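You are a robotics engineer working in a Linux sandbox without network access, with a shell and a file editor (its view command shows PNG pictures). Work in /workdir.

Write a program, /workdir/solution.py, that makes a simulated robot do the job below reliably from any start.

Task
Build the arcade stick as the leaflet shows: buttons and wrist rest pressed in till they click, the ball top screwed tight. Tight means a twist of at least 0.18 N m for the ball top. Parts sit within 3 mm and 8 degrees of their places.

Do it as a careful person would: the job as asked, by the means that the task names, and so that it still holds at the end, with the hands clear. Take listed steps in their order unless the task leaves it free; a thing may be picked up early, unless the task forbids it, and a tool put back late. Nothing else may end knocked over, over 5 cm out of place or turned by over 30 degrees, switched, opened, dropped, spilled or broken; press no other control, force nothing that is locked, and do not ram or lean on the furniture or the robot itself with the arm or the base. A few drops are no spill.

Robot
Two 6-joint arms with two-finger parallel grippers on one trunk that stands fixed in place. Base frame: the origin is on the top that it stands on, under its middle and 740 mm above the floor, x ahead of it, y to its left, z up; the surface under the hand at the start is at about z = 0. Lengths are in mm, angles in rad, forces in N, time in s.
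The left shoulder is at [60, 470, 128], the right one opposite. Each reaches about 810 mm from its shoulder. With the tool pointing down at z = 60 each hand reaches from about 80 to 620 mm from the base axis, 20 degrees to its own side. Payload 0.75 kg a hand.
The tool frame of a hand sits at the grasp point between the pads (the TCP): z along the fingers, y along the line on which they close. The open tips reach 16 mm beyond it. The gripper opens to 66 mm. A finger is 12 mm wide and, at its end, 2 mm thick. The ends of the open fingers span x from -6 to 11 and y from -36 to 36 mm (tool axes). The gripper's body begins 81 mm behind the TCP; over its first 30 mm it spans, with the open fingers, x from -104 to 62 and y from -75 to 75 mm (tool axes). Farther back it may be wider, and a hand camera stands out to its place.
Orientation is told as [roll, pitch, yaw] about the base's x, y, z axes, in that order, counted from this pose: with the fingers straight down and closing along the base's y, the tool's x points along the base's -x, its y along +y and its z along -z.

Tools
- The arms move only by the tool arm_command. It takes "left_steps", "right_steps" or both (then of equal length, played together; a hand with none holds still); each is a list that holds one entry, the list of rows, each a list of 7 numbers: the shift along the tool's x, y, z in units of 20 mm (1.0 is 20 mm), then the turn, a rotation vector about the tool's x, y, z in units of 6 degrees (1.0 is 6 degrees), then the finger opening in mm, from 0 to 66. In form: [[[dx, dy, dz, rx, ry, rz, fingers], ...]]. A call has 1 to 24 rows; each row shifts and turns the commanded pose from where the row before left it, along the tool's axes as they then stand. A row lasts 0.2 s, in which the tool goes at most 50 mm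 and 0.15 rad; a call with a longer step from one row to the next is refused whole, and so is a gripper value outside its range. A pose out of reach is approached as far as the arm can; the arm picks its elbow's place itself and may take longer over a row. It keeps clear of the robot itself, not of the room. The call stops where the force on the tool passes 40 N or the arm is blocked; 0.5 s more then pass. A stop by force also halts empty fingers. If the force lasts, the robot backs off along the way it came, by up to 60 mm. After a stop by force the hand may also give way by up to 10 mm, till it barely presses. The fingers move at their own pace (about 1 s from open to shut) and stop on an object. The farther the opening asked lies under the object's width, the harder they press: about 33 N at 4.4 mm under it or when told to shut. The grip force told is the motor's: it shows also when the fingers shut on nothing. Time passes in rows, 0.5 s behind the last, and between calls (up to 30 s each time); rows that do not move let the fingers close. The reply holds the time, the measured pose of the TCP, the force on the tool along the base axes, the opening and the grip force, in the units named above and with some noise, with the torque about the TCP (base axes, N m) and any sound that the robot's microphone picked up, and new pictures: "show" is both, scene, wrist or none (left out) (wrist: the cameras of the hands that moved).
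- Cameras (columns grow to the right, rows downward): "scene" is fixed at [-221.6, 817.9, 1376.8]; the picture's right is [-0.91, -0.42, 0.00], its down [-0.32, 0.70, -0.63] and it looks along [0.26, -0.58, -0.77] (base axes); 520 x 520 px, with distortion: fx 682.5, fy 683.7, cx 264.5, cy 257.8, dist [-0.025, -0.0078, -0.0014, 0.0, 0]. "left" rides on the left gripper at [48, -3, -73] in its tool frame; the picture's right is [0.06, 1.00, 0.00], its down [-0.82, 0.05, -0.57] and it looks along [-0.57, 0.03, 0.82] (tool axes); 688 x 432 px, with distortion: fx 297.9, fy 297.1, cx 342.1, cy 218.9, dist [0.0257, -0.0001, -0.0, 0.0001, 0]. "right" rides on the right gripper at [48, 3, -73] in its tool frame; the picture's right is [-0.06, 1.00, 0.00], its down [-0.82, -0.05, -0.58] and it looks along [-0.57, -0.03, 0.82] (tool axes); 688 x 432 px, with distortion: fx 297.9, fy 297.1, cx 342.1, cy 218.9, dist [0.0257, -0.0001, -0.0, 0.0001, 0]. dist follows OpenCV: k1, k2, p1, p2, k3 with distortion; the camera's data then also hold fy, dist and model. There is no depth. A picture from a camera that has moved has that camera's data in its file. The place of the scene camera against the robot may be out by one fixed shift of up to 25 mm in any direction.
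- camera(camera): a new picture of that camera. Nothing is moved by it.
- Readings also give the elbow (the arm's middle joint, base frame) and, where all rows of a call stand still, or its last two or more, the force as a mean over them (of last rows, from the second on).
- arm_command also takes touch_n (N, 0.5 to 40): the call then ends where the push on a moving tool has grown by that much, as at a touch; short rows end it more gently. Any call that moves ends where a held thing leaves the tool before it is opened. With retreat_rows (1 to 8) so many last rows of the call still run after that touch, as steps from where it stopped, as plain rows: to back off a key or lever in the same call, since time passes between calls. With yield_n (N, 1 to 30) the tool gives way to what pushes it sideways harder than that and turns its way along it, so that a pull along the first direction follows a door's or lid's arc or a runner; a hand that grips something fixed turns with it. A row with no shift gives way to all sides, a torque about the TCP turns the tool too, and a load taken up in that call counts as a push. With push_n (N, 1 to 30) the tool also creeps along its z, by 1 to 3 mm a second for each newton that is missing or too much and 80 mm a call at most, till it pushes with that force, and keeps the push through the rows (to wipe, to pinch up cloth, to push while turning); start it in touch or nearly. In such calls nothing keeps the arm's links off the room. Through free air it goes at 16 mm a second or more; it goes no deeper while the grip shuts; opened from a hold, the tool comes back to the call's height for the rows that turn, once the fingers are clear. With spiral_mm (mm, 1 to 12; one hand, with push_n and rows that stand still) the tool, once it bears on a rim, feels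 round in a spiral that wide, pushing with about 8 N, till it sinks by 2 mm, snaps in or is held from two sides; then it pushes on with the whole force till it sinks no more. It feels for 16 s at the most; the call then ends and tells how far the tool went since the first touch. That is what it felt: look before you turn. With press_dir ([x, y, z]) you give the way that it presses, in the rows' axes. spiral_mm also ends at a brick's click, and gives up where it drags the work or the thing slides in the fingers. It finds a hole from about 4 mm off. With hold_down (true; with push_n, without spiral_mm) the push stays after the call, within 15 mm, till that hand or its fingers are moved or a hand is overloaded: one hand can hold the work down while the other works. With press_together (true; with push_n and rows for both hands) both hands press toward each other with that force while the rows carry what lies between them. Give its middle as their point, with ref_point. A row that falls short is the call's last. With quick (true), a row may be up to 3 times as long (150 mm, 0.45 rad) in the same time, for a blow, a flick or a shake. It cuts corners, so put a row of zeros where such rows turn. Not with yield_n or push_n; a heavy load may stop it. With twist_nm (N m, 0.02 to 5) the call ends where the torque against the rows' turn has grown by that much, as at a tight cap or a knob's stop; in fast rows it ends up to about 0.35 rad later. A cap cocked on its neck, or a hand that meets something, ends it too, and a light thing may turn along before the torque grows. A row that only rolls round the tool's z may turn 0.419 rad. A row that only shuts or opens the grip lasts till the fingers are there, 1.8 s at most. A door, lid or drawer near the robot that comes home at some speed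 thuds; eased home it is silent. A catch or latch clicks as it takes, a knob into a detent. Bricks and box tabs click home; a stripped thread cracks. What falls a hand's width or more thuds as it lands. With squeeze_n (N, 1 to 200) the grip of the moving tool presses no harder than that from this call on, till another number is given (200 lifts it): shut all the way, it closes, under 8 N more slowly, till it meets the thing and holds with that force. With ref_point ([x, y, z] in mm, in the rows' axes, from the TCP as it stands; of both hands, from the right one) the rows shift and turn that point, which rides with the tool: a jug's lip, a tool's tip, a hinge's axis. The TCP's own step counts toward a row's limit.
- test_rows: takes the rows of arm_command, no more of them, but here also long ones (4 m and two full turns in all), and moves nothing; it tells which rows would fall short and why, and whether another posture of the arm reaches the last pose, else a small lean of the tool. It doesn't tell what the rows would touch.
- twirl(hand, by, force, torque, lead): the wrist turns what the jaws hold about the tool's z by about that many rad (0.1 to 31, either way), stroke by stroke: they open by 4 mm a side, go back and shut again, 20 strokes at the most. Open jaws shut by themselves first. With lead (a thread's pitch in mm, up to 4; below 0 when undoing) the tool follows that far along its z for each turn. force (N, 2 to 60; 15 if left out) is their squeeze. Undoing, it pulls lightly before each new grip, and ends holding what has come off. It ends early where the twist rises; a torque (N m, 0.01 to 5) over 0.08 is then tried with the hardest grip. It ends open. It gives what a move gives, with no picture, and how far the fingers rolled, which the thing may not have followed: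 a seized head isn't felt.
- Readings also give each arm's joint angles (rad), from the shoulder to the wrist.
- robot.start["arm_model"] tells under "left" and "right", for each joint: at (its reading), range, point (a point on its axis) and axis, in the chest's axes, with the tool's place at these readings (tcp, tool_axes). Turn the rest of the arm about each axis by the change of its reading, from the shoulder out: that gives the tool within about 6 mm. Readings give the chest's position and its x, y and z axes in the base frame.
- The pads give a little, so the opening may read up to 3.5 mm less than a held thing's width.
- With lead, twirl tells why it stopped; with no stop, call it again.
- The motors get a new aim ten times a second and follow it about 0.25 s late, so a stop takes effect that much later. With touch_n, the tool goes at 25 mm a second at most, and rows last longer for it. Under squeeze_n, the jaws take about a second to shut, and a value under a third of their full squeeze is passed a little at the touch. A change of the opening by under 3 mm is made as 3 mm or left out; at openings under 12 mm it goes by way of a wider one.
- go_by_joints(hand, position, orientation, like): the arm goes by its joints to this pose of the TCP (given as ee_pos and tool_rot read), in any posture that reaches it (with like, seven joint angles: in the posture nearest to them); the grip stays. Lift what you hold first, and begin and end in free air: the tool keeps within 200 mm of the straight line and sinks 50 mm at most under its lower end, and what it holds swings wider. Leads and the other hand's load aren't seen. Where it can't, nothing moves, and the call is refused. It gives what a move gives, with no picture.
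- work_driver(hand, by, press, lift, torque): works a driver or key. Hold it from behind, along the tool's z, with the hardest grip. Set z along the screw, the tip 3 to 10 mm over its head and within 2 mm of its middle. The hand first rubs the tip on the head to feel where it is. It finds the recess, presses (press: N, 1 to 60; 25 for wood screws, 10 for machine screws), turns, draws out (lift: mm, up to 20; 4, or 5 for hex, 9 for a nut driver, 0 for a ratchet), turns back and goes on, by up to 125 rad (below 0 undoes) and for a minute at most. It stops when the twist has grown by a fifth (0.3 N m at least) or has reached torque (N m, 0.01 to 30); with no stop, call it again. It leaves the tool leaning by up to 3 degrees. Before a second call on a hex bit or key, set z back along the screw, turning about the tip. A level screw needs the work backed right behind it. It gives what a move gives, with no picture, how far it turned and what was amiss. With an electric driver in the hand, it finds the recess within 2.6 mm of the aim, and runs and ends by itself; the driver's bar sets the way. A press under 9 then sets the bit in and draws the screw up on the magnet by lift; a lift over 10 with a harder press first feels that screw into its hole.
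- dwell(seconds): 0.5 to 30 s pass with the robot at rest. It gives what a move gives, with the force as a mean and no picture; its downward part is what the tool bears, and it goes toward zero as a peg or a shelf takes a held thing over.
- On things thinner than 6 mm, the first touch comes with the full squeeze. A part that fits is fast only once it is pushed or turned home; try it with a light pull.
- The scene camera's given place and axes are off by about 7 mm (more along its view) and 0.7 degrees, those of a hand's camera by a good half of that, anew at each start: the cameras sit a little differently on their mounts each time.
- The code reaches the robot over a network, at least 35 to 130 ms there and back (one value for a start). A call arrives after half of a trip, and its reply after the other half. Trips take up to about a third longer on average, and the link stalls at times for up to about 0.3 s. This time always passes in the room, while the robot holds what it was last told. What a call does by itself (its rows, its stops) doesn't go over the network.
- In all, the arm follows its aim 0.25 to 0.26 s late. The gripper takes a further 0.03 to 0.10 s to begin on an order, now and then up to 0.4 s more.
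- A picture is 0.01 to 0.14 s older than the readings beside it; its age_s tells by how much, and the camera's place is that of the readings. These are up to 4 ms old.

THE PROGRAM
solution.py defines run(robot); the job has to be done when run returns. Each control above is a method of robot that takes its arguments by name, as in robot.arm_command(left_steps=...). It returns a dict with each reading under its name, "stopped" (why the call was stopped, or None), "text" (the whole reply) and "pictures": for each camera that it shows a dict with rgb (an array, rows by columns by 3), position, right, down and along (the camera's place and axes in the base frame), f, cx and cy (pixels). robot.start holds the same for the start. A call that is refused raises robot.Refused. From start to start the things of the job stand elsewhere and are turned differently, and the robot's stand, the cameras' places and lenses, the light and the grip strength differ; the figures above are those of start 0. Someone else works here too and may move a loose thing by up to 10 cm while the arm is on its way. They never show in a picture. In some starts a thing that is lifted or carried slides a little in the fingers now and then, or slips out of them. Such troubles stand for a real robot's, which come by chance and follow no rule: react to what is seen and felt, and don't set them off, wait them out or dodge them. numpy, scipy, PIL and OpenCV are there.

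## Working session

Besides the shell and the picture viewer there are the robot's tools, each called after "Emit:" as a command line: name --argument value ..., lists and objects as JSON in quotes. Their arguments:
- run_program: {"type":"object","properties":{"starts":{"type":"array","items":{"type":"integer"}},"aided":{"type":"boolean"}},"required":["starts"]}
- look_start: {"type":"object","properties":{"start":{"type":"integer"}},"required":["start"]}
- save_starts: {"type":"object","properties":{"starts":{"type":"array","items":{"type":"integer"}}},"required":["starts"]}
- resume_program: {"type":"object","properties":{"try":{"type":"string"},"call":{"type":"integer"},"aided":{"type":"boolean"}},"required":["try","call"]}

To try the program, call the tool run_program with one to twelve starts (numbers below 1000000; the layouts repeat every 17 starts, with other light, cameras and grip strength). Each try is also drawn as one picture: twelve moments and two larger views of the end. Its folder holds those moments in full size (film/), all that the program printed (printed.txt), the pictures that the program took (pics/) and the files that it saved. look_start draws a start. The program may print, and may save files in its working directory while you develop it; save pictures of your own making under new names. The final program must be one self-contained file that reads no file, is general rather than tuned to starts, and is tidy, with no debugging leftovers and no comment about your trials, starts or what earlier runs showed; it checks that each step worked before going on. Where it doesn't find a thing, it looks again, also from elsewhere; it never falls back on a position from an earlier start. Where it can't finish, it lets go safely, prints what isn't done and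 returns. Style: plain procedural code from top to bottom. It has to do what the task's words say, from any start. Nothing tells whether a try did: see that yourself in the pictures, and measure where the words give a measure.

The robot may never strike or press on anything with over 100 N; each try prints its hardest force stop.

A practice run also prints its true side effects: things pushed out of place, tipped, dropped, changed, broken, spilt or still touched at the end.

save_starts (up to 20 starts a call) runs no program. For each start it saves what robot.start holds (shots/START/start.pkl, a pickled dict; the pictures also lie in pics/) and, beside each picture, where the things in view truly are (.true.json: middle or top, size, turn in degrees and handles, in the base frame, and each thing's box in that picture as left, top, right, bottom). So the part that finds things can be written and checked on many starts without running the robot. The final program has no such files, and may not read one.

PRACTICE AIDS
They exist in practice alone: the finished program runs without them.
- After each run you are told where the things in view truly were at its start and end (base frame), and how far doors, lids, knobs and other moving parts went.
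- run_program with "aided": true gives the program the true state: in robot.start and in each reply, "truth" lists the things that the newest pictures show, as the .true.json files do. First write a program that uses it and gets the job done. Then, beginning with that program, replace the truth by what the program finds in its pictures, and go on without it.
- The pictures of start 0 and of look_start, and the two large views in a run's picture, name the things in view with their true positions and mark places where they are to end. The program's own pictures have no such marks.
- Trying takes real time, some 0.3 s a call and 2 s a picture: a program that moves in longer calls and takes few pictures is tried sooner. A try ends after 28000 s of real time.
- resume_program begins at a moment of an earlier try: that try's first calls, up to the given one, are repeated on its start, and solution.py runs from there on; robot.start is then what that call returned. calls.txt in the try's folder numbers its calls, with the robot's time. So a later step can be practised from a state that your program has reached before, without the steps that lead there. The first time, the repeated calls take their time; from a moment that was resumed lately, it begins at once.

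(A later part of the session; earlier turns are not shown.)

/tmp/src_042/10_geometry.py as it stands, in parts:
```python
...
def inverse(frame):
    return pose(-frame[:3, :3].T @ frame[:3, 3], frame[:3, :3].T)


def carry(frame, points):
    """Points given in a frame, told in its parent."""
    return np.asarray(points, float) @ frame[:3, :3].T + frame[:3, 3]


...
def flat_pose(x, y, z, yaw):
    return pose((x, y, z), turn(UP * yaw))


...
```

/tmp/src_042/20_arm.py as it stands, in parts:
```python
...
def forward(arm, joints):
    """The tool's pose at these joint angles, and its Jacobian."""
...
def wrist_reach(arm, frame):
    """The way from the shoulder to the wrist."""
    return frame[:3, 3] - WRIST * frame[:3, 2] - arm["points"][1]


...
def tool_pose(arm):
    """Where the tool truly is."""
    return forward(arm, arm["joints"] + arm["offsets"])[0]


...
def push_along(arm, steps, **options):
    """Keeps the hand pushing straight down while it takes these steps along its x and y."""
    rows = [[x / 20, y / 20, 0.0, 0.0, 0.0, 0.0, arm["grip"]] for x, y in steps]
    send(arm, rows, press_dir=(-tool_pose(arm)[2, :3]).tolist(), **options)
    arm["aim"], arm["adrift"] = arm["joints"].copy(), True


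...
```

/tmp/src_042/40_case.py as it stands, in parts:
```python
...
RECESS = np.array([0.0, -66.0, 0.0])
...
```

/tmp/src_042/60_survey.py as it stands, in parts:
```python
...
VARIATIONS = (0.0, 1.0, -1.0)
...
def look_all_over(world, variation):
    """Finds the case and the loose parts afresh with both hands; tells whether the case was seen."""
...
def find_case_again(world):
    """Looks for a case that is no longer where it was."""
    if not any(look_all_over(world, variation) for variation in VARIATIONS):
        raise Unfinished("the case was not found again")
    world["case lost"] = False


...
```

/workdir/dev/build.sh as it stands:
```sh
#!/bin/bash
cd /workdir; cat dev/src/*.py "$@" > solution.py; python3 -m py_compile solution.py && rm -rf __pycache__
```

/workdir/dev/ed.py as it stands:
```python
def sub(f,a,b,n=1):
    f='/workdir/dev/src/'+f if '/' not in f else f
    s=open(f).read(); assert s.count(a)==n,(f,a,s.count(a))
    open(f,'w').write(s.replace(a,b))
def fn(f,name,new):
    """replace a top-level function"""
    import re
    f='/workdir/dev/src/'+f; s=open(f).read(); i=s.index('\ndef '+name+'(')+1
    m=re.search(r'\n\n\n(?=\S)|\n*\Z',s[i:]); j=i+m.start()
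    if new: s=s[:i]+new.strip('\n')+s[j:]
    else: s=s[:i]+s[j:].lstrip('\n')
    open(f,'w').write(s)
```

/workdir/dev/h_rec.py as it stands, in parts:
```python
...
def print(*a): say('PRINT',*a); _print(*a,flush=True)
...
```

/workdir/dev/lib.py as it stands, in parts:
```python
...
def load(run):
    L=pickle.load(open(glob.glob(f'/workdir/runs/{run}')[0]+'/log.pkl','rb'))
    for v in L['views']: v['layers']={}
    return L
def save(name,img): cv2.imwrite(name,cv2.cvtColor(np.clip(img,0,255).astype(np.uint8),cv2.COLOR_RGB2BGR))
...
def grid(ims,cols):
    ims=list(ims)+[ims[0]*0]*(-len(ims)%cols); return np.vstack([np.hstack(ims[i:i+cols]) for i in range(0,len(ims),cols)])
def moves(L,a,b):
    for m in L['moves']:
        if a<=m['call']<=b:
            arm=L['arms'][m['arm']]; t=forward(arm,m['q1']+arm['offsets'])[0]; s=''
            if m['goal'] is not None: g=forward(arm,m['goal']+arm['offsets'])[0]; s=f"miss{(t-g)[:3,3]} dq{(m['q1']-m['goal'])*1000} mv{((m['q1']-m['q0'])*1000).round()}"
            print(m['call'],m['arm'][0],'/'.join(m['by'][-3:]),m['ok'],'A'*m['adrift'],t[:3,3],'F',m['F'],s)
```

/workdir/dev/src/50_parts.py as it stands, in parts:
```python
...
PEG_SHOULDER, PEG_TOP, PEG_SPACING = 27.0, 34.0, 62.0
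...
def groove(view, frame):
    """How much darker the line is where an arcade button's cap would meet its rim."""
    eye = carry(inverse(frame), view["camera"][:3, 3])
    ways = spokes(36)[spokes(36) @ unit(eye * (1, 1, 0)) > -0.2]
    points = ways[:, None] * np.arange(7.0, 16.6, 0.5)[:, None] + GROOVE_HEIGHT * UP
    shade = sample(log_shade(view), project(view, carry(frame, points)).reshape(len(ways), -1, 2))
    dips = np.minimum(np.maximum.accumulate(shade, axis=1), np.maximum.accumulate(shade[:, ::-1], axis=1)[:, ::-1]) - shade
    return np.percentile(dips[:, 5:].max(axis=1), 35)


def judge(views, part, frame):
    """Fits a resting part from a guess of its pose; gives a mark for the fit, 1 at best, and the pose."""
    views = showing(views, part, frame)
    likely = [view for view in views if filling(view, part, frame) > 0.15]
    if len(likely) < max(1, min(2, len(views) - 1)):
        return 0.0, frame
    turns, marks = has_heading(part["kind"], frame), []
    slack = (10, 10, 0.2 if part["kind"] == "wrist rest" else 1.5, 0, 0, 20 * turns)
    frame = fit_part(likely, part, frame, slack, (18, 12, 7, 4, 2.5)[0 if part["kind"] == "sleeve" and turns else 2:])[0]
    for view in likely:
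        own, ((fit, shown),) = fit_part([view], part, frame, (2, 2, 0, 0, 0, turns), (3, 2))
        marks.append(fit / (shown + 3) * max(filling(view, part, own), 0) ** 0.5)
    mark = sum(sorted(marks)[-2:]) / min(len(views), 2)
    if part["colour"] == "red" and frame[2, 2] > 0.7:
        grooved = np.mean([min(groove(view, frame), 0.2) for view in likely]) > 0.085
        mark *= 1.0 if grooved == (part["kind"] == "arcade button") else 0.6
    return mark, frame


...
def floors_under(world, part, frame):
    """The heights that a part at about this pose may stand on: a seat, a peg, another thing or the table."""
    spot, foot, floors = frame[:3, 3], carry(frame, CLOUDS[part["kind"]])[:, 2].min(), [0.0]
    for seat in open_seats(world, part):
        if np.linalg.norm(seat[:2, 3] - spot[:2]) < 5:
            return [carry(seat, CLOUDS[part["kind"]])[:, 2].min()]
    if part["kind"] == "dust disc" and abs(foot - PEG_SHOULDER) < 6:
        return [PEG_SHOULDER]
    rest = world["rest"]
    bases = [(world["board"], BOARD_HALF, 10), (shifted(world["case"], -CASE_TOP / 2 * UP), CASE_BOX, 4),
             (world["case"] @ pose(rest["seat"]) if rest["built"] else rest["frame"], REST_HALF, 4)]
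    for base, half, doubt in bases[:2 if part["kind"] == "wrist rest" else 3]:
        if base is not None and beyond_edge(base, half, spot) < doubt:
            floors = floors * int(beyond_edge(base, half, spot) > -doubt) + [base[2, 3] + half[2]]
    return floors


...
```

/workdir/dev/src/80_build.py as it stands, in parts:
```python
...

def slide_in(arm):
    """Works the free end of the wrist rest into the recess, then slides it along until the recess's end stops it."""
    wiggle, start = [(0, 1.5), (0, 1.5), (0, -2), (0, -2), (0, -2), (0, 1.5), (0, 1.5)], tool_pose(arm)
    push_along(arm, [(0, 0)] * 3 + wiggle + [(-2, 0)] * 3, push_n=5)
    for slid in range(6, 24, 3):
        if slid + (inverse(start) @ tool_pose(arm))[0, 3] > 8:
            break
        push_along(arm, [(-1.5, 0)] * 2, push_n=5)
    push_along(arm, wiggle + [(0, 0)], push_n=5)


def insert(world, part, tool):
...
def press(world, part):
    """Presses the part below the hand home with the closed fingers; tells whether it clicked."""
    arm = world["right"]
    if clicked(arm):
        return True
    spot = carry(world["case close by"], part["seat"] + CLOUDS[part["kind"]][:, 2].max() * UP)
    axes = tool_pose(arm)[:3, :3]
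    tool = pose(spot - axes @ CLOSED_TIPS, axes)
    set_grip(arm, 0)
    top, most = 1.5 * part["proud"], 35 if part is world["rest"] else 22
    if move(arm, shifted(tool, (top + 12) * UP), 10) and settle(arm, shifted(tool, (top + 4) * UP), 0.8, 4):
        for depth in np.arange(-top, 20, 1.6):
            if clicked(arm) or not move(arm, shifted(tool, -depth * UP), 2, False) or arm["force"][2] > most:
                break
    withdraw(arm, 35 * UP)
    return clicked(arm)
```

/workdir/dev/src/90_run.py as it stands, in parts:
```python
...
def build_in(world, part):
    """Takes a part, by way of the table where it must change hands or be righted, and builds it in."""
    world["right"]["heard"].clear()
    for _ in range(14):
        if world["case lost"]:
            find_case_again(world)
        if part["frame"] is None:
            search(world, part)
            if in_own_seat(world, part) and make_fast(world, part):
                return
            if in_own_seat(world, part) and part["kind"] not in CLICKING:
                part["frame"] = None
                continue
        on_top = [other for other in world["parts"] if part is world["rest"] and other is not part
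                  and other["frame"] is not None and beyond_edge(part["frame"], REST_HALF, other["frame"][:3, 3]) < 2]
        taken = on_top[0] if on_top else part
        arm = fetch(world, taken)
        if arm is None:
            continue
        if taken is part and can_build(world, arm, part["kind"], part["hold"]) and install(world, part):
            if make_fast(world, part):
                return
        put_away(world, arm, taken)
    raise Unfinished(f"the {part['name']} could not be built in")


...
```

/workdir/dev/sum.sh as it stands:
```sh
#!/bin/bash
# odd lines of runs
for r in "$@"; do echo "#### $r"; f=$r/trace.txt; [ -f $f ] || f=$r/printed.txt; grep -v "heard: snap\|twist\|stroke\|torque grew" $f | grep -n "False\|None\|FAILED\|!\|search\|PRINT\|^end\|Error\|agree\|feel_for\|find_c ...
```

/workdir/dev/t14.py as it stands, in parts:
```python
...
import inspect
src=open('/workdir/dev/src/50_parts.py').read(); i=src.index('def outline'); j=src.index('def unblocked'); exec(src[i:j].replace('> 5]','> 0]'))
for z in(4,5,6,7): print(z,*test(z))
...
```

```bash
cd /workdir; cat > /tmp/e.py <<'E'
exec(open('/workdir/dev/ed.py').read())
sub('50_parts.py','np.arange(7.0, 16.6, 0.5)','np.arange(7.0, 15.1, 0.5)')
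sub('50_parts.py','for view in likely]) > 0.085','for view in likely]) > 0.055')
sub('50_parts.py','(part["kind"] == "arcade button") else 0.6','(part["kind"] == "arcade button") else 0.5')
sub('90_run.py','''    for _ in range(14):
        if world["case lost"]:
            find_case_again(world)
''','''    for attempt in range(18):
        if world["case lost"]:
            find_case_again(world)
        elif attempt % 6 == 5:
            # What keeps failing may be another thing that looks like the part.
            look_all_over(world, VARIATIONS[-attempt // 6])
''')
E
python3 /tmp/e.py; python3 -c "
for a in (5,11,17): print(-a//6)"; python3 dev/t24.py 040 041 042 045; sed -n '1,14p;48,56p' runs/045_start159/trace.txt | cut -c1-260;  sed -n '146,156p' runs/045_start159/trace.txt | cut -c1-260
```

```text
-1
-2
-3
040_start138 dust disc [ 2.3 -2.6 -9.7]; ball top [-1.3 -0.9 -1. ]
040_start139 ball top [ 0.1  1.4 -1.9]
040_start141 ball top [ 4.3  0.9 -0.3]
040_start143 ball top [-0.1 -2.2 -0.2]
041_start144 blue arcade button [6.  3.6 1.8]; yellow arcade button [ 1.5 -8.2  1. ]; sleeve MISSING; ball top [-6.  -3.1 -0.9]
041_start147 ball top [-0.2 -0.9  0.1]
041_start148 ball top [ 0.8  1.2 -0.6]
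041_start151 dust disc [ 2.5 -3.3 -9.6]; ball top [-1.6 -0.5 -0.7]
042_start153 ball top [-0.6  1.5 -0.1]
042_start162 ball top [-0.6 -2.2 -0.5]
042_start163 ball top [2.8 2.7 0. ]
042_start166 ball top [ 0.7 -0.7 -0.2]
045_start154 ball top [-0.8 -0.   1.1]
045_start157 ball top [-0.6  0.4  0.3]
045_start159 white menu button [5.3 3.8 0.4]; dust disc [ -3.4  -4.3 -10. ]; ball top [-4.7 -3.2  0.3]
045_start167 yellow arcade button [ 5.6 -3.7  0. ]; ball top [-4.4  0.1  1.5]
== 0 white menu button call 39 t66 [122.2 147.1  12.4]z[0.0, 0.0, 1.0]
 39/v16 plan_grasp right [  0. -17.  90.] 47.00
 41/v17 look_closely [123.  148.7  11.6]z[0.0, 0.0, 1.0]
 46/v17 pick True w25.7 [ 6.6  0.  15.9]z[-0.3, -0.01, -0.95]
 50/v18 measure_hold [ 6.3 -0.  15.8]z[-0.3, -0.01, -0.95]
 50/v18 see_case [ 0.5 -0.1  0.6] [-0.2  0.1  0.1]
 61/v18 lower False [ 1.7  1.4 16.1  0.3 -0.2 -0.3] F[0.3 1.2 7.4]
   ! 62 arm_command stopped in row 2 (right hand): it sank and bears again, or is held from two sides; the commanded pose is now the measured one
 62/v18 feel_for_seat [ 376.9 -110.4   77.1] F[-0.8 -1.   9.3] w25.4 the right tool went since the first touch: [-1.8, -2.5, -2.5] stopped in row 2 (right hand): it sank and bears again, or is held from two sides; the commanded pose is now the measured one
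 64/v18 install False
 65/v19 measure_hold [ 6.   0.1 15.5]z[-0.16, -0.01, -0.99]
 65/v19 plan_setting [ 139.7 -237.1   28.7]z[0.09, 0.14, -0.99]
 70/v19 lower False [0.  0.4 0.2 0.1 0.1 0. ] F[-0.9 -1.7 12.8]
 73/v19 plan_grasp right [ 0.  0. 75.] 46.98
 175/v28 is_seated True
   ! 183 arm_command heard: snap
 184/v28 press True
 184/v28 make_fast True
== 3 yellow arcade button call 184 t288 [261.9 167.   12.5]z[0.0, 0.0, 1.0]
 184/v28 plan_grasp right [   0.   26. -120.] 53.00
 187/v29 look_closely [263.1 167.7  12.6]z[0.0, 0.0, 1.0]
 197/v29 pick False w53.0 None
 197/v29 plan_grasp left [  0.  17. -75.] 52.95
 454/v51 lower False [ 0.2 -0.3 -0.2  0.   0.2  0. ] F[-0.4 -0.4  6.9]
 457/v51 plan_grasp right [ 0.  0. 75.] 33.00
 457/v51 travel FAILED right [ 128.6 -276.    75.5]z[0.0, 0.0, -1.0]
 459/v52 look_closely [ 138.  -240.4   13.4]z[-0.0, 0.0, 1.0]
 464/v52 pick True w12.1 [ 1.6  0.  16.1]z[0.0, -0.0, -1.0]
 467/v53 measure_hold [ 1.7 -0.  16.1]z[-0.0, -0.0, -1.0]
 467/v53 see_case [-0.  -0.1 -0. ] [-0.   0.1  0.1]
 490/v53 lower True [ 0.3  0.2  3.8 -0.2 -0.   0.2] F[0.6 0.4 1.9]
 492/v53 install True
 494/v54 see_case [ 0.4 -0.1 -0.3] [-0.1  0.1  0. ]
 494/v54 is_seated True
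```

```bash
cd /workdir; cat > /tmp/e.py <<'E'
exec(open('/workdir/dev/ed.py').read())
sub('90_run.py','VARIATIONS[-attempt // 6]','VARIATIONS[-1 - attempt // 6]')
sub('50_parts.py','''    if part["kind"] == "dust disc" and abs(foot - PEG_SHOULDER) < 6:
        return [PEG_SHOULDER]
''','')
sub('50_parts.py','''+ [base[2, 3] + half[2]]
    return floors
''','''+ [base[2, 3] + half[2]]
    return floors + [PEG_SHOULDER] * int(part["kind"] == "dust disc" and abs(foot - PEG_SHOULDER) < 15)
''')
E
python3 /tmp/e.py; dev/build.sh dev/h_rec.py
```

```text
(no output)
```

Emit:
run_program --starts '[169,170,174,183]' --aided true

```text
start 169: the program ran to its end; ended at 905 s after 572 calls; force stops 0; side effects: none; picture: runs/046_start169/film.png
truly, at the start (base frame, mm): arcade stick case middle [290.0, -158.0, 44.0], turned -98.0 degrees; lever sleeve middle [154.0, -142.0, 13.0], turned -138.0 degrees; dust disc middle [386.0, -357.0, 28.0], turned -85.0 degrees; arcade button middle [471.0, 142.0, 12.0], turned 27.0 degrees; arcade button middle [133.0, -51.0, 12.0], turned -72.0 degrees; arcade button middle [445.0, 3.0, 12.0], turned -107.0 degrees; arcade button middle [344.0, 119.0, 12.0], turned 172.0 degrees; arcade button middle [112.0, 104.0, 12.0], turned -119.0 degrees; arcade button middle [183.0, 155.0, 12.0], turned -66.0 degrees; menu button middle [245.0, 101.0, 12.0], turned 110.0 degrees; menu button middle [148.0, 15.0, 12.0], turned 127.0 degrees; wrist rest middle [483.0, -202.0, 8.0], turned -91.0 degrees; ball top middle [162.0, -338.0, 16.0], turned -154.0 degrees; solid state drive middle [325.0, 232.0, 54.0], turned -90.0 degrees; peg holder middle [386.0, -357.0, 17.0], turned -85.0 degrees; solid state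 drive middle [325.0, 275.0, 54.0], turned -90.0 degrees
truly, at the end (base frame, mm): arcade stick case middle [290.0, -158.0, 44.0], turned -97.0 degrees; lever sleeve middle [308.0, -82.0, 63.0], turned -92.0 degrees; dust disc middle [308.0, -83.0, 51.0], turned -23.0 degrees; arcade button middle [303.0, -180.0, 46.0], turned 102.0 degrees; arcade button middle [313.0, -216.0, 46.0], turned -72.0 degrees; arcade button middle [266.0, -169.0, 46.0], turned -148.0 degrees; arcade button middle [308.0, -252.0, 46.0], turned -173.0 degrees; arcade button middle [276.0, -206.0, 46.0], turned -118.0 degrees; arcade button middle [271.0, -243.0, 46.0], turned -38.0 degrees; menu button middle [362.0, -122.0, 46.0], turned 94.0 degrees; menu button middle [358.0, -159.0, 46.0], turned 139.0 degrees; wrist rest middle [225.0, -150.0, 54.0], turned -97.0 degrees; ball top middle [308.0, -82.0, 93.0], turned -144.0 degrees; memory bar middle [285.0, 365.0, 31.0], turned -90.0 degrees; thumb nut middle [277.0, 318.0, 29.0], turned -90.0 degrees; solid state drive middle [325.0, 275.0, 54.0], turned -90.0 degrees
The arcade stick is built.

start 170: the program ran to its end; ended at 985 s after 661 calls; force stops 2, the hardest at 47 N; side effects: none; picture: runs/046_start170/film.png
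truly, at the start (base frame, mm): arcade stick case middle [154.0, -208.0, 44.0], turned -175.0 degrees; lever sleeve middle [217.0, -345.0, 13.0], turned -124.0 degrees; dust disc middle [227.0, -411.0, 28.0], turned -95.0 degrees; arcade button middle [237.0, 27.0, 12.0], turned -152.0 degrees; arcade button middle [96.0, 42.0, 12.0], turned 152.0 degrees; arcade button middle [99.0, -18.0, 12.0], turned 147.0 degrees; arcade button middle [232.0, -61.0, 12.0], turned 74.0 degrees; arcade button middle [471.0, 121.0, 12.0], turned 149.0 degrees; arcade button middle [419.0, 34.0, 12.0], turned 85.0 degrees; menu button middle [164.0, 101.0, 12.0], turned 168.0 degrees; menu button middle [321.0, 58.0, 12.0], turned 38.0 degrees; wrist rest middle [369.0, -233.0, 8.0], turned -88.0 degrees; ball top middle [341.0, -110.0, 16.0], turned 38.0 degrees; solid state drive middle [275.0, 182.0, 54.0], turned -90.0 degrees; solid state drive middle [275.0, 225.0, 54.0], turned -90.0 degrees; processor middle [190.0, 205.0, 28.0], turned -90.0 degrees
truly, at the end (base frame, mm): arcade stick case middle [154.0, -208.0, 44.0], turned -175.0 degrees; lever sleeve middle [233.0, -210.0, 63.0], turned 111.0 degrees; dust disc middle [233.0, -210.0, 51.0], turned 35.0 degrees; arcade button middle [105.0, -204.0, 46.0], turned 102.0 degrees; arcade button middle [68.0, -207.0, 46.0], turned 152.0 degrees; arcade button middle [138.0, -188.0, 46.0], turned 104.0 degrees; arcade button middle [66.0, -246.0, 46.0], turned 17.0 degrees; arcade button middle [136.0, -226.0, 46.0], turned 75.0 degrees; arcade button middle [103.0, -243.0, 46.0], turned 56.0 degrees; menu button middle [204.0, -271.0, 46.0], turned 153.0 degrees; menu button middle [168.0, -274.0, 46.0], turned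 -3.0 degrees; wrist rest middle [149.0, -143.0, 54.0], turned -175.0 degrees; ball top middle [233.0, -210.0, 93.0], turned 49.0 degrees; memory bar middle [235.0, 355.0, 31.0], turned -90.0 degrees; memory bar middle [235.0, 315.0, 31.0], turned -90.0 degrees; peg holder middle [226.0, -413.0, 17.0], turned -95.0 degrees
The arcade stick is built.

start 174: the program ran to its end; ended at 803 s after 553 calls; force stops 0; side effects: none; picture: runs/046_start174/film.png
truly, at the start (base frame, mm): arcade stick case middle [317.0, -266.0, 44.0], turned -92.0 degrees; lever sleeve middle [196.0, -401.0, 13.0], turned 48.0 degrees; dust disc middle [388.0, -479.0, 28.0], turned -72.0 degrees; arcade button middle [333.0, 55.0, 12.0], turned -52.0 degrees; arcade button middle [341.0, -94.0, 12.0], turned -123.0 degrees; arcade button middle [452.0, 61.0, 12.0], turned 76.0 degrees; arcade button middle [450.0, -36.0, 12.0], turned -77.0 degrees; arcade button middle [204.0, 5.0, 12.0], turned -142.0 degrees; arcade button middle [139.0, -319.0, 12.0], turned 33.0 degrees; menu button middle [21.0, -84.0, 12.0], turned 65.0 degrees; menu button middle [264.0, -10.0, 12.0], turned 109.0 degrees; wrist rest middle [471.0, -201.0, 8.0], turned -93.0 degrees; ball top middle [163.0, -250.0, 16.0], turned -135.0 degrees; open computer frame middle [320.0, 495.0, 17.0], turned -90.0 degrees; leaflet middle [639.0, 495.0, 133.0], turned -90.0 degrees; peg holder middle [388.0, -479.0, 17.0], turned -72.0 degrees
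truly, at the end (base frame, mm): arcade stick case middle [316.0, -266.0, 44.0], turned -92.0 degrees; lever sleeve middle [327.0, -188.0, 63.0], turned 63.0 degrees; dust disc middle [326.0, -189.0, 51.0], turned -22.0 degrees; arcade button middle [332.0, -286.0, 46.0], turned -95.0 degrees; arcade button middle [345.0, -320.0, 46.0], turned -138.0 degrees; arcade button middle [344.0, -357.0, 46.0], turned 109.0 degrees; arcade button middle [294.0, -279.0, 46.0], turned -139.0 degrees; arcade button middle [307.0, -314.0, 46.0], turned -154.0 degrees; arcade button middle [306.0, -351.0, 46.0], turned 106.0 degrees; menu button middle [385.0, -222.0, 46.0], turned 23.0 degrees; menu button middle [384.0, -259.0, 46.0], turned -159.0 degrees; wrist rest middle [250.0, -264.0, 54.0], turned 88.0 degrees; ball top middle [326.0, -188.0, 93.0], turned -145.0 degrees; memory bar middle [285.0, 305.0, 31.0], turned -90.0 degrees; peg holder middle [387.0, -480.0, 17.0], turned -72.0 degrees; memory bar middle [285.0, 265.0, 31.0], turned -90.0 degrees
The arcade stick is built.

start 183: the program ran to its end; ended at 883 s after 580 calls; force stops 0; side effects: none; picture: runs/046_start183/film.png
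truly, at the start (base frame, mm): arcade stick case middle [320.0, -164.0, 44.0], turned -91.0 degrees; lever sleeve middle [140.0, -302.0, 13.0], turned -141.0 degrees; dust disc middle [361.0, -377.0, 28.0], turned -108.0 degrees; arcade button middle [469.0, 75.0, 12.0], turned 67.0 degrees; arcade button middle [342.0, 66.0, 12.0], turned -96.0 degrees; arcade button middle [170.0, -136.0, 12.0], turned -159.0 degrees; arcade button middle [456.0, 5.0, 12.0], turned 75.0 degrees; arcade button middle [199.0, 26.0, 12.0], turned -104.0 degrees; arcade button middle [282.0, 16.0, 12.0], turned -17.0 degrees; menu button middle [99.0, 135.0, 12.0], turned 68.0 degrees; menu button middle [518.0, 164.0, 12.0], turned 127.0 degrees; wrist rest middle [457.0, -146.0, 8.0], turned -92.0 degrees; ball top middle [172.0, -244.0, 16.0], turned -23.0 degrees; solid state drive middle [325.0, 232.0, 54.0], turned -90.0 degrees; solid state drive middle [325.0, 275.0, 54.0], turned -90.0 degrees; leaflet middle [604.0, -210.0, 133.0], turned -94.0 degrees
truly, at the end (base frame, mm): arcade stick case middle [320.0, -164.0, 44.0], turned -91.0 degrees; lever sleeve middle [329.0, -87.0, 63.0], turned -139.0 degrees; dust disc middle [329.0, -86.0, 51.0], turned -68.0 degrees; arcade button middle [336.0, -185.0, 46.0], turned 4.0 degrees; arcade button middle [310.0, -250.0, 46.0], turned -5.0 degrees; arcade button middle [298.0, -178.0, 46.0], turned 173.0 degrees; arcade button middle [348.0, -256.0, 46.0], turned 107.0 degrees; arcade button middle [311.0, -213.0, 46.0], turned -119.0 degrees; arcade button middle [349.0, -219.0, 46.0], turned -13.0 degrees; menu button middle [388.0, -121.0, 46.0], turned 8.0 degrees; menu button middle [387.0, -158.0, 46.0], turned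 -127.0 degrees; wrist rest middle [254.0, -163.0, 54.0], turned -91.0 degrees; ball top middle [329.0, -87.0, 93.0], turned 1.0 degrees; memory bar middle [285.0, 405.0, 31.0], turned -90.0 degrees; memory bar middle [285.0, 365.0, 31.0], turned -90.0 degrees; thumb nut middle [277.0, 318.0, 29.0], turned -90.0 degrees
The arcade stick is built.
```

```bash
cd /workdir; N=22 dev/sum.sh runs/046*; grep -h slide_in runs/046*/trace.txt
```

```text
#### runs/046_start169
109: 349/v44 lower False [-0.2 -0.6  2.9  0.   0.1  0. ] F[-1.4 -2.3 15.1]
145: 453/v53 lower False [ 0.4 -0.4  0.9  0.  -0.  -0.1] F[ 0.9  0.1 11. ]
158: 488/v59 lower False [-0.2 -0.3  6.3  0.1  0.1  0.2] F[-0.1 -0.7 10.9]
164:PRINT The arcade stick is built.
165:end 572 904.8 428
#### runs/046_start170
15: 79/v21 look_closely None
16: 79/v21 pick False w65.9 None
18: 84/v23 search [237.1  86.   12.3]z[0.0, 0.0, 1.0]
114: 372/v48 lower False [ 0.7 -0.4  2.5  0.2 -0.1 -0.1] F[2.  1.  4.9]
118: 380/v49 is_seated False
121:   ! 395 arm_command stopped in row 2 (right hand): the force on the tool passed its limit at 43 N (the readings are from after the stop); the commanded pose is now t
122: 397/v50 press False
124: 399/v51 is_seated False
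127: 413/v52 press False
128: 413/v52 make_fast False
130: 417/v54 search [ 143.9 -140.8   58. ]z[0.0, 0.0, 1.0]
133: 431/v55 press False
136:   ! 445 arm_command stopped in row 2 (right hand): the force on the tool passed its limit at 47 N (the readings are from after the stop); the commanded pose is now t
137: 447/v56 press False
138: 447/v56 make_fast False
140: 451/v58 look_closely None
141: 451/v58 pick False w65.5 None
143: 455/v60 search [ 145.4 -141.1   58. ]z[0.0, 0.0, 1.0]
162: 506/v65 pick False w65.5 None
186: 577/v74 lower False [-0.4 -0.9  6.3  0.1  0.   0. ] F[-2.8 -2.5 11.9]
192:PRINT The arcade stick is built.
193:end 661 984.7 470
#### runs/046_start174
103: 344/v42 lower False [ 0.1  0.6  1.9  0.2 -0.3 -0.5] F[ 0.1 -1.3  9.5]
112:   ! 366 arm_command right hand out of reach, approached as far as the arm can: row 15 (row 15: the arm would meet the robot's body; short by 6.0 mm and 0.07 rad)
113: 368/v43 travel FAILED right [ 162.1 -419.1   75.4]z[0.0, 0.0, -1.0]
147: 470/v55 lower False [-0.7 -0.3  6.4 -0.   0.   0. ] F[ 0.5 -0.1 11.2]
153:PRINT The arcade stick is built.
154:end 553 802.8 382
#### runs/046_start183
115: 383/v46 lower False [ 0.2  0.2  3.5 -0.1  0.2 -0.2] F[-1.   0.   6.6]
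124: 403/v47 travel FAILED right [ 129.1 -324.3   79.3]z[-0.07, -0.13, -0.99]
125: 403/v47 travel FAILED right [ 138.9 -307.2   76.3]z[-0.07, -0.13, -0.99]
141: 464/v52 lower False [ 0.6 -0.1 26.4  0.1 -0.1  0.1] F[0.6 0.7 8.6]
142:   ! 465 arm_command stopped in row 2 (right hand): it sank and bears again, or is held from two sides; the commanded pose is now the measured one
143: 465/v52 feel_for_seat [336.2 -78.2  66.2] F[-0.  -0.5  7.8] w33.9 the right tool went since the first touch: [1.6, 2.9, -20.4] stopped in row 2 (right hand): it sank
161: 505/v59 lower False [-0.1 -0.2  6.7  0.  -0.2  0.1] F[-1.  -1.8  8. ]
167:PRINT The arcade stick is built.
168:end 580 883.0 431
 354/v44 slide_in [ 231.3 -142.4   69.1] F[ -4.7 -13.6   5.1] w27.9 
 375/v48 slide_in [ 146.5 -141.1   69. ] F[-2.3  0.7  4.9] w28.1 
 350/v42 slide_in [ 249.  -266.3   68.9] F[ 4.7 10.3  6.7] w27.8 
 387/v46 slide_in [ 256.7 -155.5   69.1] F[ -5.1 -10.9   5.3] w28.1 
```

```bash
cd /workdir; sed -n '108,166p' runs/046_start170/trace.txt | cut -c1-200; cat > /tmp/a.py <<'E'
exec(open('/workdir/dev/lib.py').read())
L=load('046_start170')
moves(L,368,378); moves(L,384,397); moves(L,500,506)
for n in (47,48,49,50,51,52,54,56,58,60,61,62):
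    v=L['views'][n]; T={t['name']:t for t in v['truth']}
    if 'wrist rest' in T and 'arcade stick case' in T:
        c=T['arcade stick case']; C=flat_pose(*c['centre'][:2],50,np.radians(c['yaw']))
        print(n,carry(inverse(C),T['wrist rest']['centre'])-RECESS,T['wrist rest']['tilt'],T['wrist rest']['yaw'],c['yaw'],carry(inverse(v['case']),v['tool'][:3,3])-RECESS)
save('/tmp/b.png',grid([L['views'][n]['picture']['rgb'] for n in (48,49,50,52)],2))
E
python3 /tmp/a.py | cut -c1-130
```

```text
 328/v45 see_case [ 0.1 -0.1  0.3] [ 0.2  0.2 -0.1]
 336/v45 lower True [-0.7  0.1  9.6 -0.   0.2 -0. ] F[ 0.5 -0.2  1.4]
 338/v45 install True
 340/v46 see_case [ 0.2 -0.2  0.3] [ 0.  -0.  -0.1]
 340/v46 is_seated True
   ! 347 arm_command heard: snap
 348/v46 press True
 348/v46 make_fast True
== 8 wrist rest call 348 t517 [ 368.4 -230.1    7.9]z[0.0, 0.0, 1.0]
 348/v46 plan_grasp right [ 0.  0. 92.] 49.00
 352/v47 look_closely [ 369.2 -230.4    8. ]z[0.0, 0.0, 1.0]
 357/v47 pick True w26.9 [ 2.9  0.  12.6]z[0.0, 0.0, -1.0]
 361/v48 measure_hold [ 2.5  0.  12.6]z[0.0, 0.0, -1.0]
 361/v48 see_case [-0.  -0.2  0.1] [ 0.   0.2 -0. ]
 372/v48 lower False [ 0.7 -0.4  2.5  0.2 -0.1 -0.1] F[2.  1.  4.9]
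 375/v48 slide_in [ 146.5 -141.1   69. ] F[-2.3  0.7  4.9] w28.1 
 378/v48 install True
 380/v49 see_case [-0.1 -0.2  0.5] [ 0.2  0.2 -0.2]
 380/v49 is_seated False
 382/v50 see_case [-0.1 -0.2  0.4] [-0.3  0.2 -0. ]
 382/v50 is_seated True
   ! 395 arm_command stopped in row 2 (right hand): the force on the tool passed its limit at 43 N (the readings are from after the stop); the commanded pose is now the me
 397/v50 press False
 399/v51 see_case [ 0.5  0.6 -0.1] [ 0.2  0.2 -0. ]
 399/v51 is_seated False
 401/v52 see_case [-0.2  0.1  0.5] [-0.1  0.  -0.1]
 401/v52 is_seated True
 413/v52 press False
 413/v52 make_fast False
 417/v54 follow_case True
 417/v54 search [ 143.9 -140.8   58. ]z[0.0, 0.0, 1.0]
 420/v55 see_case [0.1 0.1 0.5] [-0.3  0.2 -0.1]
 420/v55 is_seated True
 431/v55 press False
 433/v56 see_case [0.3 0.  0.1] [ 0.1  0.1 -0.1]
 433/v56 is_seated True
   ! 445 arm_command stopped in row 2 (right hand): the force on the tool passed its limit at 47 N (the readings are from after the stop); the commanded pose is now the me
 447/v56 press False
 447/v56 make_fast False
 447/v56 plan_grasp right [0. 0. 5.] 38.00
 451/v58 look_closely None
 451/v58 pick False w65.5 None
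 455/v60 follow_case True
 455/v60 search [ 145.4 -141.1   58. ]z[0.0, 0.0, 1.0]
 458/v61 see_case [0.  0.  0.9] [-0.4  0.2 -0. ]
 458/v61 is_seated True
   ! 469 arm_command heard: snap
 470/v61 press True
 470/v61 make_fast True
== 9 sleeve call 470 t679 [ 218.  -343.    13.1]z[0.0, 0.0, 1.0]
 470/v61 plan_grasp right [ 0.  0. 90.] 33.00
 472/v62 look_closely [ 218.6 -342.9   13.2]z[0.0, 0.0, 1.0]
 478/v62 pick True w12.1 [ 2.7  0.  16.8]z[0.0, 0.0, -1.0]
 481/v63 measure_hold [ 2.9 -0.  16.7]z[-0.0, 0.0, -1.0]
 481/v63 see_case [ 0.4 -0.1  0.2] [0.2 0.1 0. ]
 500/v63 lower True [-0.4  0.   4.  -0.  -0.1  0.4] F[1.2 1.6 2.2]
 502/v63 install True
 504/v64 see_case [0.1 0.2 0. ] [ 0.2  0.1 -0.1]
 504/v64 is_seated True
368 r insert/settle/move True  [ 142.5 -141.3   74.4] F [ 0.  -0.6 -1. ] miss[-0.9  0.  -0.3] dq[ 2.7  3.  -2.6 -0.1  4.7  4.8] mv
369 r insert/settle/move True  [ 142.8 -141.3   74.4] F [-0.7 -0.3 -0.7] miss[-0.6  0.  -0.3] dq[  1.    2.2  -1.6   1.4   2.7 -10
370 r g/lower/move True  [ 143.8 -141.6   71.9] F [0.4 1.7 3.6] miss[ 0.4 -0.3 -0.4] dq[-0.1 -0.8  2.7 -2.6 -3.8  1.4] mv[ -1.   1
371 r g/lower/move True  [ 144.1 -141.8   70.5] F [1.5 0.3 3.1] miss[ 0.6 -0.5  0.7] dq[-1.4 -4.8  3.6 -1.6 -3.6 -0.3] mv[-1.  0. 
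372 r g/lower/move True  [ 144.1 -141.7   69.3] F [2.  1.  4.9] miss[ 0.7 -0.4  2. ] dq[-1.3 -6.8  1.2 -1.6  0.8  1.9] mv[ 0.  2. 
373 r g/slide_in/push_along True  [ 144.1 -141.5   69.1] F [-3.4 -2.1  6. ] 
374 r g/slide_in/push_along True A [ 144.2 -141.4   69.1] F [-4.6 -3.7  7.6] 
375 r g/slide_in/push_along True A [ 146.5 -141.1   69. ] F [-2.3  0.7  4.9] 
376 r install/insert/set_grip True A [ 146.6 -141.1   69. ] F [0.4 0.7 0.7] 
377 r insert/withdraw/move True A [ 151.1 -140.   103.2] F [ 0.2  0.5 -2.8] miss[4.5 1.1 2.4] dq[-10.7  -2.9  -5.1  -2.   -2.5  -6
384 r g/press/move True  [ 147.8 -136.3   90.3] F [ 0.3 -1.2  1.4] miss[-0.   1.4  0.4] dq[ 1.8 -0.4 -1.  -1.4 -4.8  3.1] mv[   5.
385 r press/settle/move True  [ 147.  -137.2   82.1] F [0.9 0.6 1.3] miss[-0.8  0.4  0.2] dq[ 3.4  2.2 -3.5 -1.6  4.4  6.1] mv[  2
386 r press/settle/move True  [ 147.  -137.3   81.8] F [-0.1  0.   1.6] miss[-0.8  0.3 -0.1] dq[ 3.3  2.4 -2.7 -1.6  3.3  6. ] mv[
387 r g/press/move True  [ 147.1 -137.3   80.1] F [ 0.1 -2.5 11.1] miss[-0.7  0.3  2.2] dq[ 2.8 -2.4 -5.2 -1.2  8.7  5.4] mv[-1.  
388 r g/press/move True  [ 147.1 -137.3   80.1] F [-0.9 -3.3 14.5] miss[-0.7  0.3  3.8] dq[ 2.8 -5.  -7.8 -1.2 14.   5.4] mv[ 0.  
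389 r g/press/move True  [ 147.2 -137.2   80. ] F [-0.5 -7.6 19.1] miss[-0.6  0.4  5.3] dq[ 2.3 -8.3 -9.3 -0.7 16.8  3.7] mv[-0. -
390 r g/press/move True  [ 147.2 -137.2   80.1] F [-1.6 -6.  23. ] miss[-0.6  0.4  6.9] dq[  2.8 -14.2  -7.8  -1.7  15.8   4.8] mv
391 r g/press/move True  [ 147.3 -137.1   80.1] F [-2.6 -7.9 25.2] miss[-0.5  0.5  8.5] dq[  2.4 -17.6  -9.4  -1.2  19.    6.1] mv
392 r g/press/move True  [ 147.3 -137.    80.1] F [-1.7 -8.6 28. ] miss[-0.5  0.6 10.1] dq[  2.4 -20.1 -12.4  -1.2  24.3   6.2] mv
393 r g/press/move True  [ 147.4 -137.    80.1] F [ -2.1 -10.1  32.5] miss[-0.4  0.6 11.7] dq[  2.1 -25.8 -11.1  -1.1  23.7   5.9]
394 r g/press/move True  [ 147.5 -136.9   80.1] F [-2.2 -9.9 34.8] miss[-0.3  0.7 13.3] dq[  1.9 -28.2 -14.1  -1.1  29.1   5.6] mv
395 r g/press/move False  [ 147.7 -135.8   80.6] F [0.3 0.9 1.1] miss[-0.1  1.8 15.4] dq[  3.2 -31.7 -17.4  -3.3  30.5   9.1] mv[ 
396 r press/withdraw/move True A [ 148.1 -133.6  118.6] F [-0.3  0.2 -3.1] miss[0.3 2.2 3. ] dq[-0.3 -4.4 -5.2  1.7 -2.7 -4.7] mv[
500 r g/lower/move True  [ 235.  -208.4   84.2] F [1.2 1.6 2.2] miss[-0.4  0.  -0. ] dq[ 1.9 -0.6  0.9 -1.4 -0.3 -4.4] mv[ -4.   3
501 r install/insert/set_grip True  [ 235.1 -209.    83.2] F [-0.   0.6  1.5] 
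502 r insert/withdraw/move True  [ 234.9 -209.8  147.3] F [ 0.   0.5 -2.3] miss[-0.2 -0.8  0.1] dq[-0.5 -2.7  2.6 -0.6 -0.1 -3.9] 
503 r g/make_fast/set_grip True  [ 235.  -209.6  148.2] F [ 0.5  1.1 -1.2] 
505 r g/travel/move True  [ 230.9 -412.6   79.4] F [2.9 0.2 0.3] miss[-1.6  0.5  1.2] dq[ 5.4 -8.4  1.3 -0.   6.8 10.4] mv[ -658. 
47 [-212.   109.6  -42. ] 0 -88.0 -175.0 [-212.8  106.4   15.8]
48 [-0.8 -0.2 22. ] 0 -175.0 -175.0 [-2.9 -0.1 35.1]
49 [4.3 0.4 6. ] 1 -175.0 -175.0 [-3.2 -0.6 53.7]
50 [4.3 0.4 6. ] 1 -175.0 -175.0 [-0.9 -1.2 69. ]
51 [ 3.2 -0.5  6. ] 1 -175.0 -175.0 [ 1.2 -1.4 68.9]
52 [ 3.2 -0.5  6. ] 1 -175.0 -175.0 [-0.6  1.6 69.8]
54 [ 3.2 -0.5  6. ] 1 -175.0 -175.0 [ 17.3   3.  142.7]
56 [ 2.2 -0.4  6. ] 1 -175.0 -175.0 [ 0.4 -0.4 71.3]
58 [ 1.2 -0.4  7. ] 1 -175.0 -175.0 [31.4 -1.5 67.3]
60 [ 1.2 -0.4  7. ] 1 -175.0 -175.0 [ 20.3   2.8 146. ]
61 [ 1.2 -0.4  7. ] 1 -175.0 -175.0 [ 0.8  0.  67.9]
62 [ 0.2 -0.3  4. ] 0 -175.0 -175.0 [-46.1 242.5  24.9]
```

View /tmp/b.png

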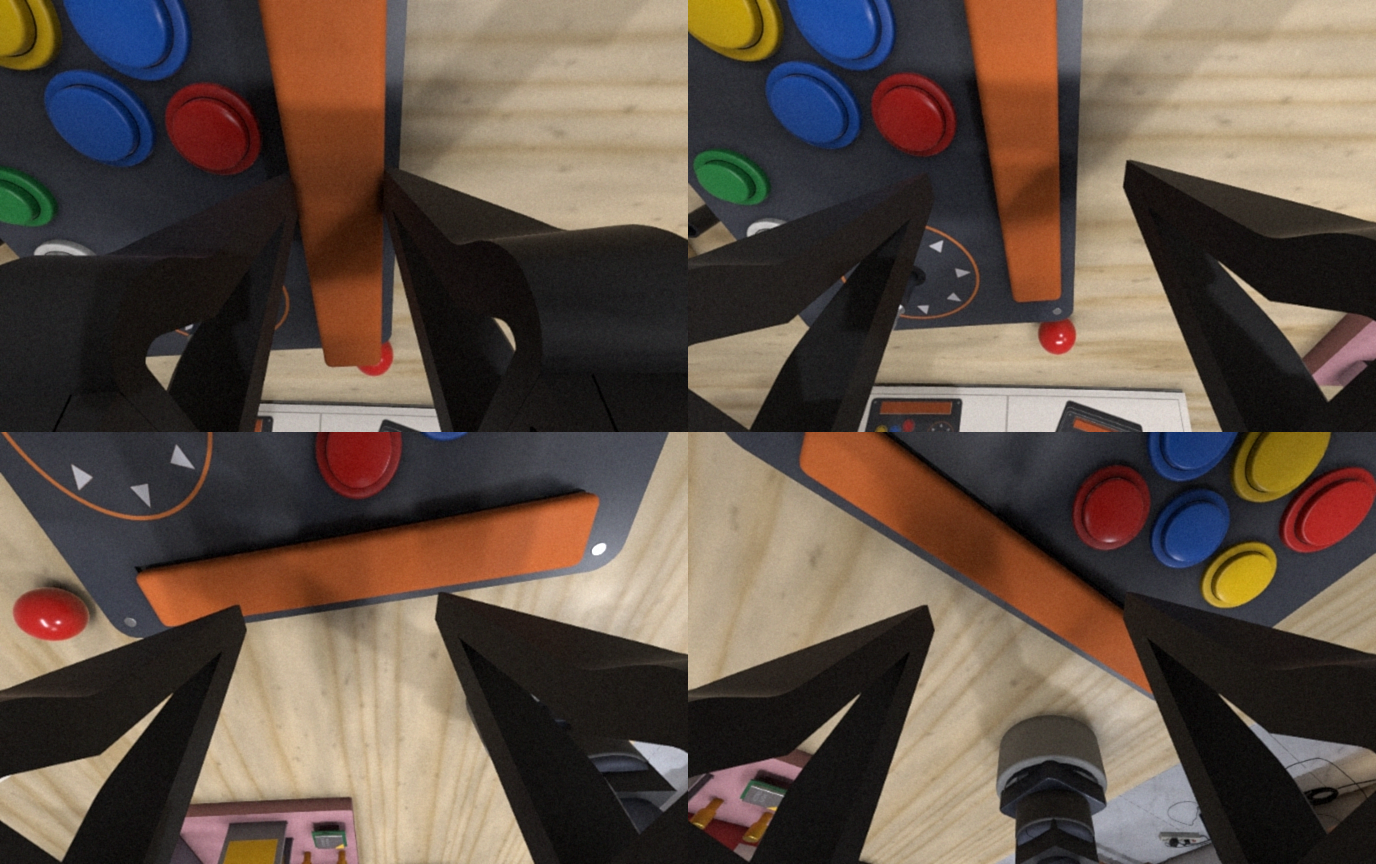

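```bash
cd /workdir; cat > /tmp/a.py <<'E'
exec(open('/workdir/dev/lib.py').read())
for r in sorted(glob.glob('/workdir/runs/04*/log.pkl')):
    name=r.split('/')[-2]; L=load(name); M=L.get('moves') or []
    for i,m in enumerate(M):
        if 'slide_in' in m['by'] and 'slide_in' not in M[i-1]['by']:
            arm=L['arms']['right']; j=i
            while 'slide_in' in M[j+1]['by']: j+=1
            t0=forward(arm,m['q0']+arm['offsets'])[0]
            s=' '.join(f"{-(inverse(t0)@forward(arm,k['q1']+arm['offsets'])[0])[0,3]:.1f}/{t0[:3,0]@k['F']:.0f}N" for k in M[i:j+1])
            cs=[[t['centre'][:2] for t in v['truth'] if 'case' in t['name']] for v in ([v for v in L['views'] if v['call']<m['call']][-1],[v for v in L['views'] if v['call']>m['call']][0])]
            k=j+1
            while k<len(M) and 'press' not in M[k]['by']: k+=1
            F=[]
            while k<len(M) and 'press' in M[k]['by']: F.append(round(M[k]['F'][2])); k+=1
            print(name,s,cs,F[3:-1])
E
python3 /tmp/a.py
```

```text
040_start138 4.8/9N [[[324.0, -161.0]], [[324.0, -161.0]]] [-1, 6, 10, 12, 18, 21, 20]
040_start139 2.9/13N [[[310.0, -150.0]], [[310.0, -150.0]]] [7, 15, 15, 20, 22, 25]
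040_start141 5.0/7N [[[208.0, -194.0]], [[208.0, -194.0]]] [0, 0, 0, 11, 14, 16, 20, 23, 28]
040_start143 5.9/6N [[[310.0, -150.0]], [[310.0, -150.0]]] [0, -1, 9, 10, 11, 16, 19, 23, 26]
041_start144 6.4/5N [[[283.0, -155.0]], [[283.0, -155.0]]] [1, 11, 14, 16, 18, 21, 24]
041_start147 5.4/7N [[[310.0, -150.0]], [[310.0, -150.0]]] [7, 11, 14, 18, 19, 21, 25]
041_start148 3.0/15N [[[214.0, -134.0]], [[214.0, -134.0]]] [0, 11, 15, 17, 19, 22, 25]
041_start151 0.9/12N [[[302.0, -168.0]], [[302.0, -168.0]]] [1, 8, 12, 15, 20, 21, 23]
042_start153 3.4/6N [[[154.0, -208.0]], [[154.0, -208.0]]] [-1, 11, 12, 15, 19, 23, 24]
042_start162 4.2/10N [[[289.0, -146.0]], [[289.0, -146.0]]] [1, 1, 5, 9, 12, 16, 18, 19, 21, 23, 25]
042_start163 5.5/6N [[[233.0, -146.0]], [[233.0, -146.0]]] [2, 1, 5, 13, 14, 20, 24, 25, 30]
042_start166 1.9/15N [[[320.0, -164.0]], [[320.0, -164.0]]] [0, 16, 17, 20, 23, 26, 30, 34, 36]
044_start166 7.8/6N [[[320.0, -164.0]], [[320.0, -164.0]]] [2, 4, 12, 15, 18, 20, 23, 28]
044_start166 3.0/12N [[[320.0, -164.0]], [[320.0, -164.0]]] [2, 4, 12, 15, 18, 20, 23, 28]
045_start154 1.0/13N 7.6/3N 7.6/14N 7.8/15N 7.9/20N 8.6/15N [[[267.0, -155.0]], [[267.0, -156.0]]] [-2, -1, 11, 14, 17, 20, 24]
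045_start159 0.2/8N 3.2/7N 6.7/6N 6.9/9N 7.0/8N [[[305.0, -154.0]], [[305.0, -154.0]]] [0, -1, 8, 9, 15, 17, 19, 24, 28]
045_start167 0.7/10N 4.6/6N 5.5/11N 9.2/8N 9.2/12N 9.3/10N [[[308.0, -219.0]], [[308.0, -219.0]]] [-1, -1, -1, 12, 14, 20, 21]
046_start169 2.1/8N 5.5/4N 5.8/12N 6.0/14N 6.1/14N [[[290.0, -158.0]], [[290.0, -158.0]]] [0, 13, 12, 15, 16, 22, 24]
046_start170 0.0/4N 0.1/5N 2.5/2N [[[154.0, -208.0]], [[154.0, -208.0]]] [2, 11, 14, 19, 23, 25, 28, 32, 35, 1]
046_start174 2.2/5N 3.4/8N 7.8/5N 7.9/9N 8.0/12N 8.1/11N [[[318.0, -266.0]], [[318.0, -266.0]]] [0, 5, 10, 17, 23, 25]
046_start183 0.8/8N 3.8/7N 3.6/12N 3.7/11N [[[320.0, -164.0]], [[320.0, -164.0]]] [7, 10, 14, 15, 17, 21, 23]
```

```bash
cd /workdir; cat > /tmp/e.py <<'E'
exec(open('/workdir/dev/ed.py').read())
fn('80_build.py','slide_in','''
def slide_in(arm):
    """Works the free end of the wrist rest into the recess, then slides it along until the recess's end stops it."""
    wiggle, start = [(0, 1.5), (0, 1.5), (0, -2), (0, -2), (0, -2), (0, 1.5), (0, 1.5)], tool_pose(arm)
    push_along(arm, [(0, 0)] * 3 + wiggle + [(-2, 0)] * 6, push_n=5)
    for slid in range(12, 30, 3):
        if arm["force"] @ start[:3, 0] > 16 or slid + (inverse(start) @ tool_pose(arm))[0, 3] > 15:
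            break
        push_along(arm, [(-1.5, 0)] * 2, push_n=5)
    push_along(arm, [(2, 0)] * 3 + wiggle + [(0, 0)], push_n=5)
''')
sub('80_build.py','35 if part is world["rest"] else 22','33 if part is world["rest"] else 22')
E
python3 /tmp/e.py; dev/build.sh dev/h_rec.py; sed -n '159,164p' runs/046_start170/trace.txt | cut -c1-200; sed -n '108,118p' runs/046_start174/trace.txt | cut -c1-200; cat > /tmp/a.py <<'E'
exec(open('/workdir/dev/lib.py').read())
L=load('046_start174')
for m in L['moves']:
    if 364<=m['call']<=370:
        arm=L['arms']['right']; t=forward(arm,m['q1']+arm['offsets'])[0]
        print(m['call'],m['by'],m['ok'],t[:3,3],np.round(m['q0'],2).tolist(),np.round(m['q1'],2).tolist(),np.round(m['aim'],2).tolist(),wrist_reach(arm,t))
E
python3 /tmp/a.py; grep -h "approached" runs/0[34]*/trace.txt | cut -c1-200
```

```text
 472/v62 look_closely [ 218.6 -342.9   13.2]z[0.0, 0.0, 1.0]
 478/v62 pick True w12.1 [ 2.7  0.  16.8]z[0.0, 0.0, -1.0]
 481/v63 measure_hold [ 2.9 -0.  16.7]z[-0.0, 0.0, -1.0]
 481/v63 see_case [ 0.4 -0.1  0.2] [0.2 0.1 0. ]
 500/v63 lower True [-0.4  0.   4.  -0.  -0.1  0.4] F[1.2 1.6 2.2]
 502/v63 install True
 335/v41 pick True w26.9 [ 2.9  0.  13.7]z[0.0, 0.0, -1.0]
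 339/v42 measure_hold [ 2.6 -0.  13.7]z[0.0, 0.0, -1.0]
 339/v42 see_case [0.2 0.1 0.4] [ 0.  -0.1  0.1]
 344/v42 lower False [ 0.1  0.6  1.9  0.2 -0.3 -0.5] F[ 0.1 -1.3  9.5]
 350/v42 slide_in [ 249.  -266.3   68.9] F[ 4.7 10.3  6.7] w27.8 
 353/v42 install True
 355/v43 see_case [0.2 0.2 0.5] [ 0.1  0.1 -0. ]
 355/v43 is_seated True
   ! 364 arm_command heard: snap
 365/v43 press True
 365/v43 make_fast True
364 ['g', 'press', 'move'] True [ 250.5 -265.6   78.2] [0.82, -0.14, 2.25, -0.0, 1.0, 2.39] [0.82, -0.14, 2.25, -0.0, 0.99, 2.39] [0.82, -0.13, 2.26, -0.0, 0.97, 2.38] [188.2 201.6 150.2]
365 ['press', 'withdraw', 'move'] True [ 252.5 -264.2  114.1] [0.82, -0.14, 2.25, -0.0, 0.99, 2.39] [0.82, -0.19, 2.17, -0.0, 1.12, 2.38] [0.82, -0.21, 2.16, -0.0, 1.13, 2.38] [190.  202.6 186. ]
366 ['g', 'travel', 'move'] False [ 171.5 -404.4   80.7] [0.82, -0.19, 2.17, -0.0, 1.12, 2.38] [0.54, -0.71, 2.67, -0.01, 1.16, 0.18] [0.46, -0.77, 2.71, -0.01, 1.18, -0.1] [110.1  65.  152.7]
367 ['travel', 'withdraw', 'move'] True [ 173.  -404.4  112.3] [0.54, -0.71, 2.67, -0.01, 1.16, 0.18] [0.53, -0.76, 2.58, -0.01, 1.29, 0.18] [0.53, -0.76, 2.57, -0.01, 1.29, 0.18] [110.5  65.1 184.3]
369 ['g', 'travel', 'move'] True [ 180.1 -408.9   76. ] [0.53, -0.76, 2.58, -0.01, 1.29, 0.17] [0.47, -0.67, 2.67, -0.01, 1.13, -0.08] [0.47, -0.67, 2.67, -0.0, 1.12, -0.09] [119.9  61.2 148. ]
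   ! 366 arm_command right hand out of reach, approached as far as the arm can: row 15 (row 15: the arm would meet the robot's body; short by 6.0 mm and 0.07 rad)
```

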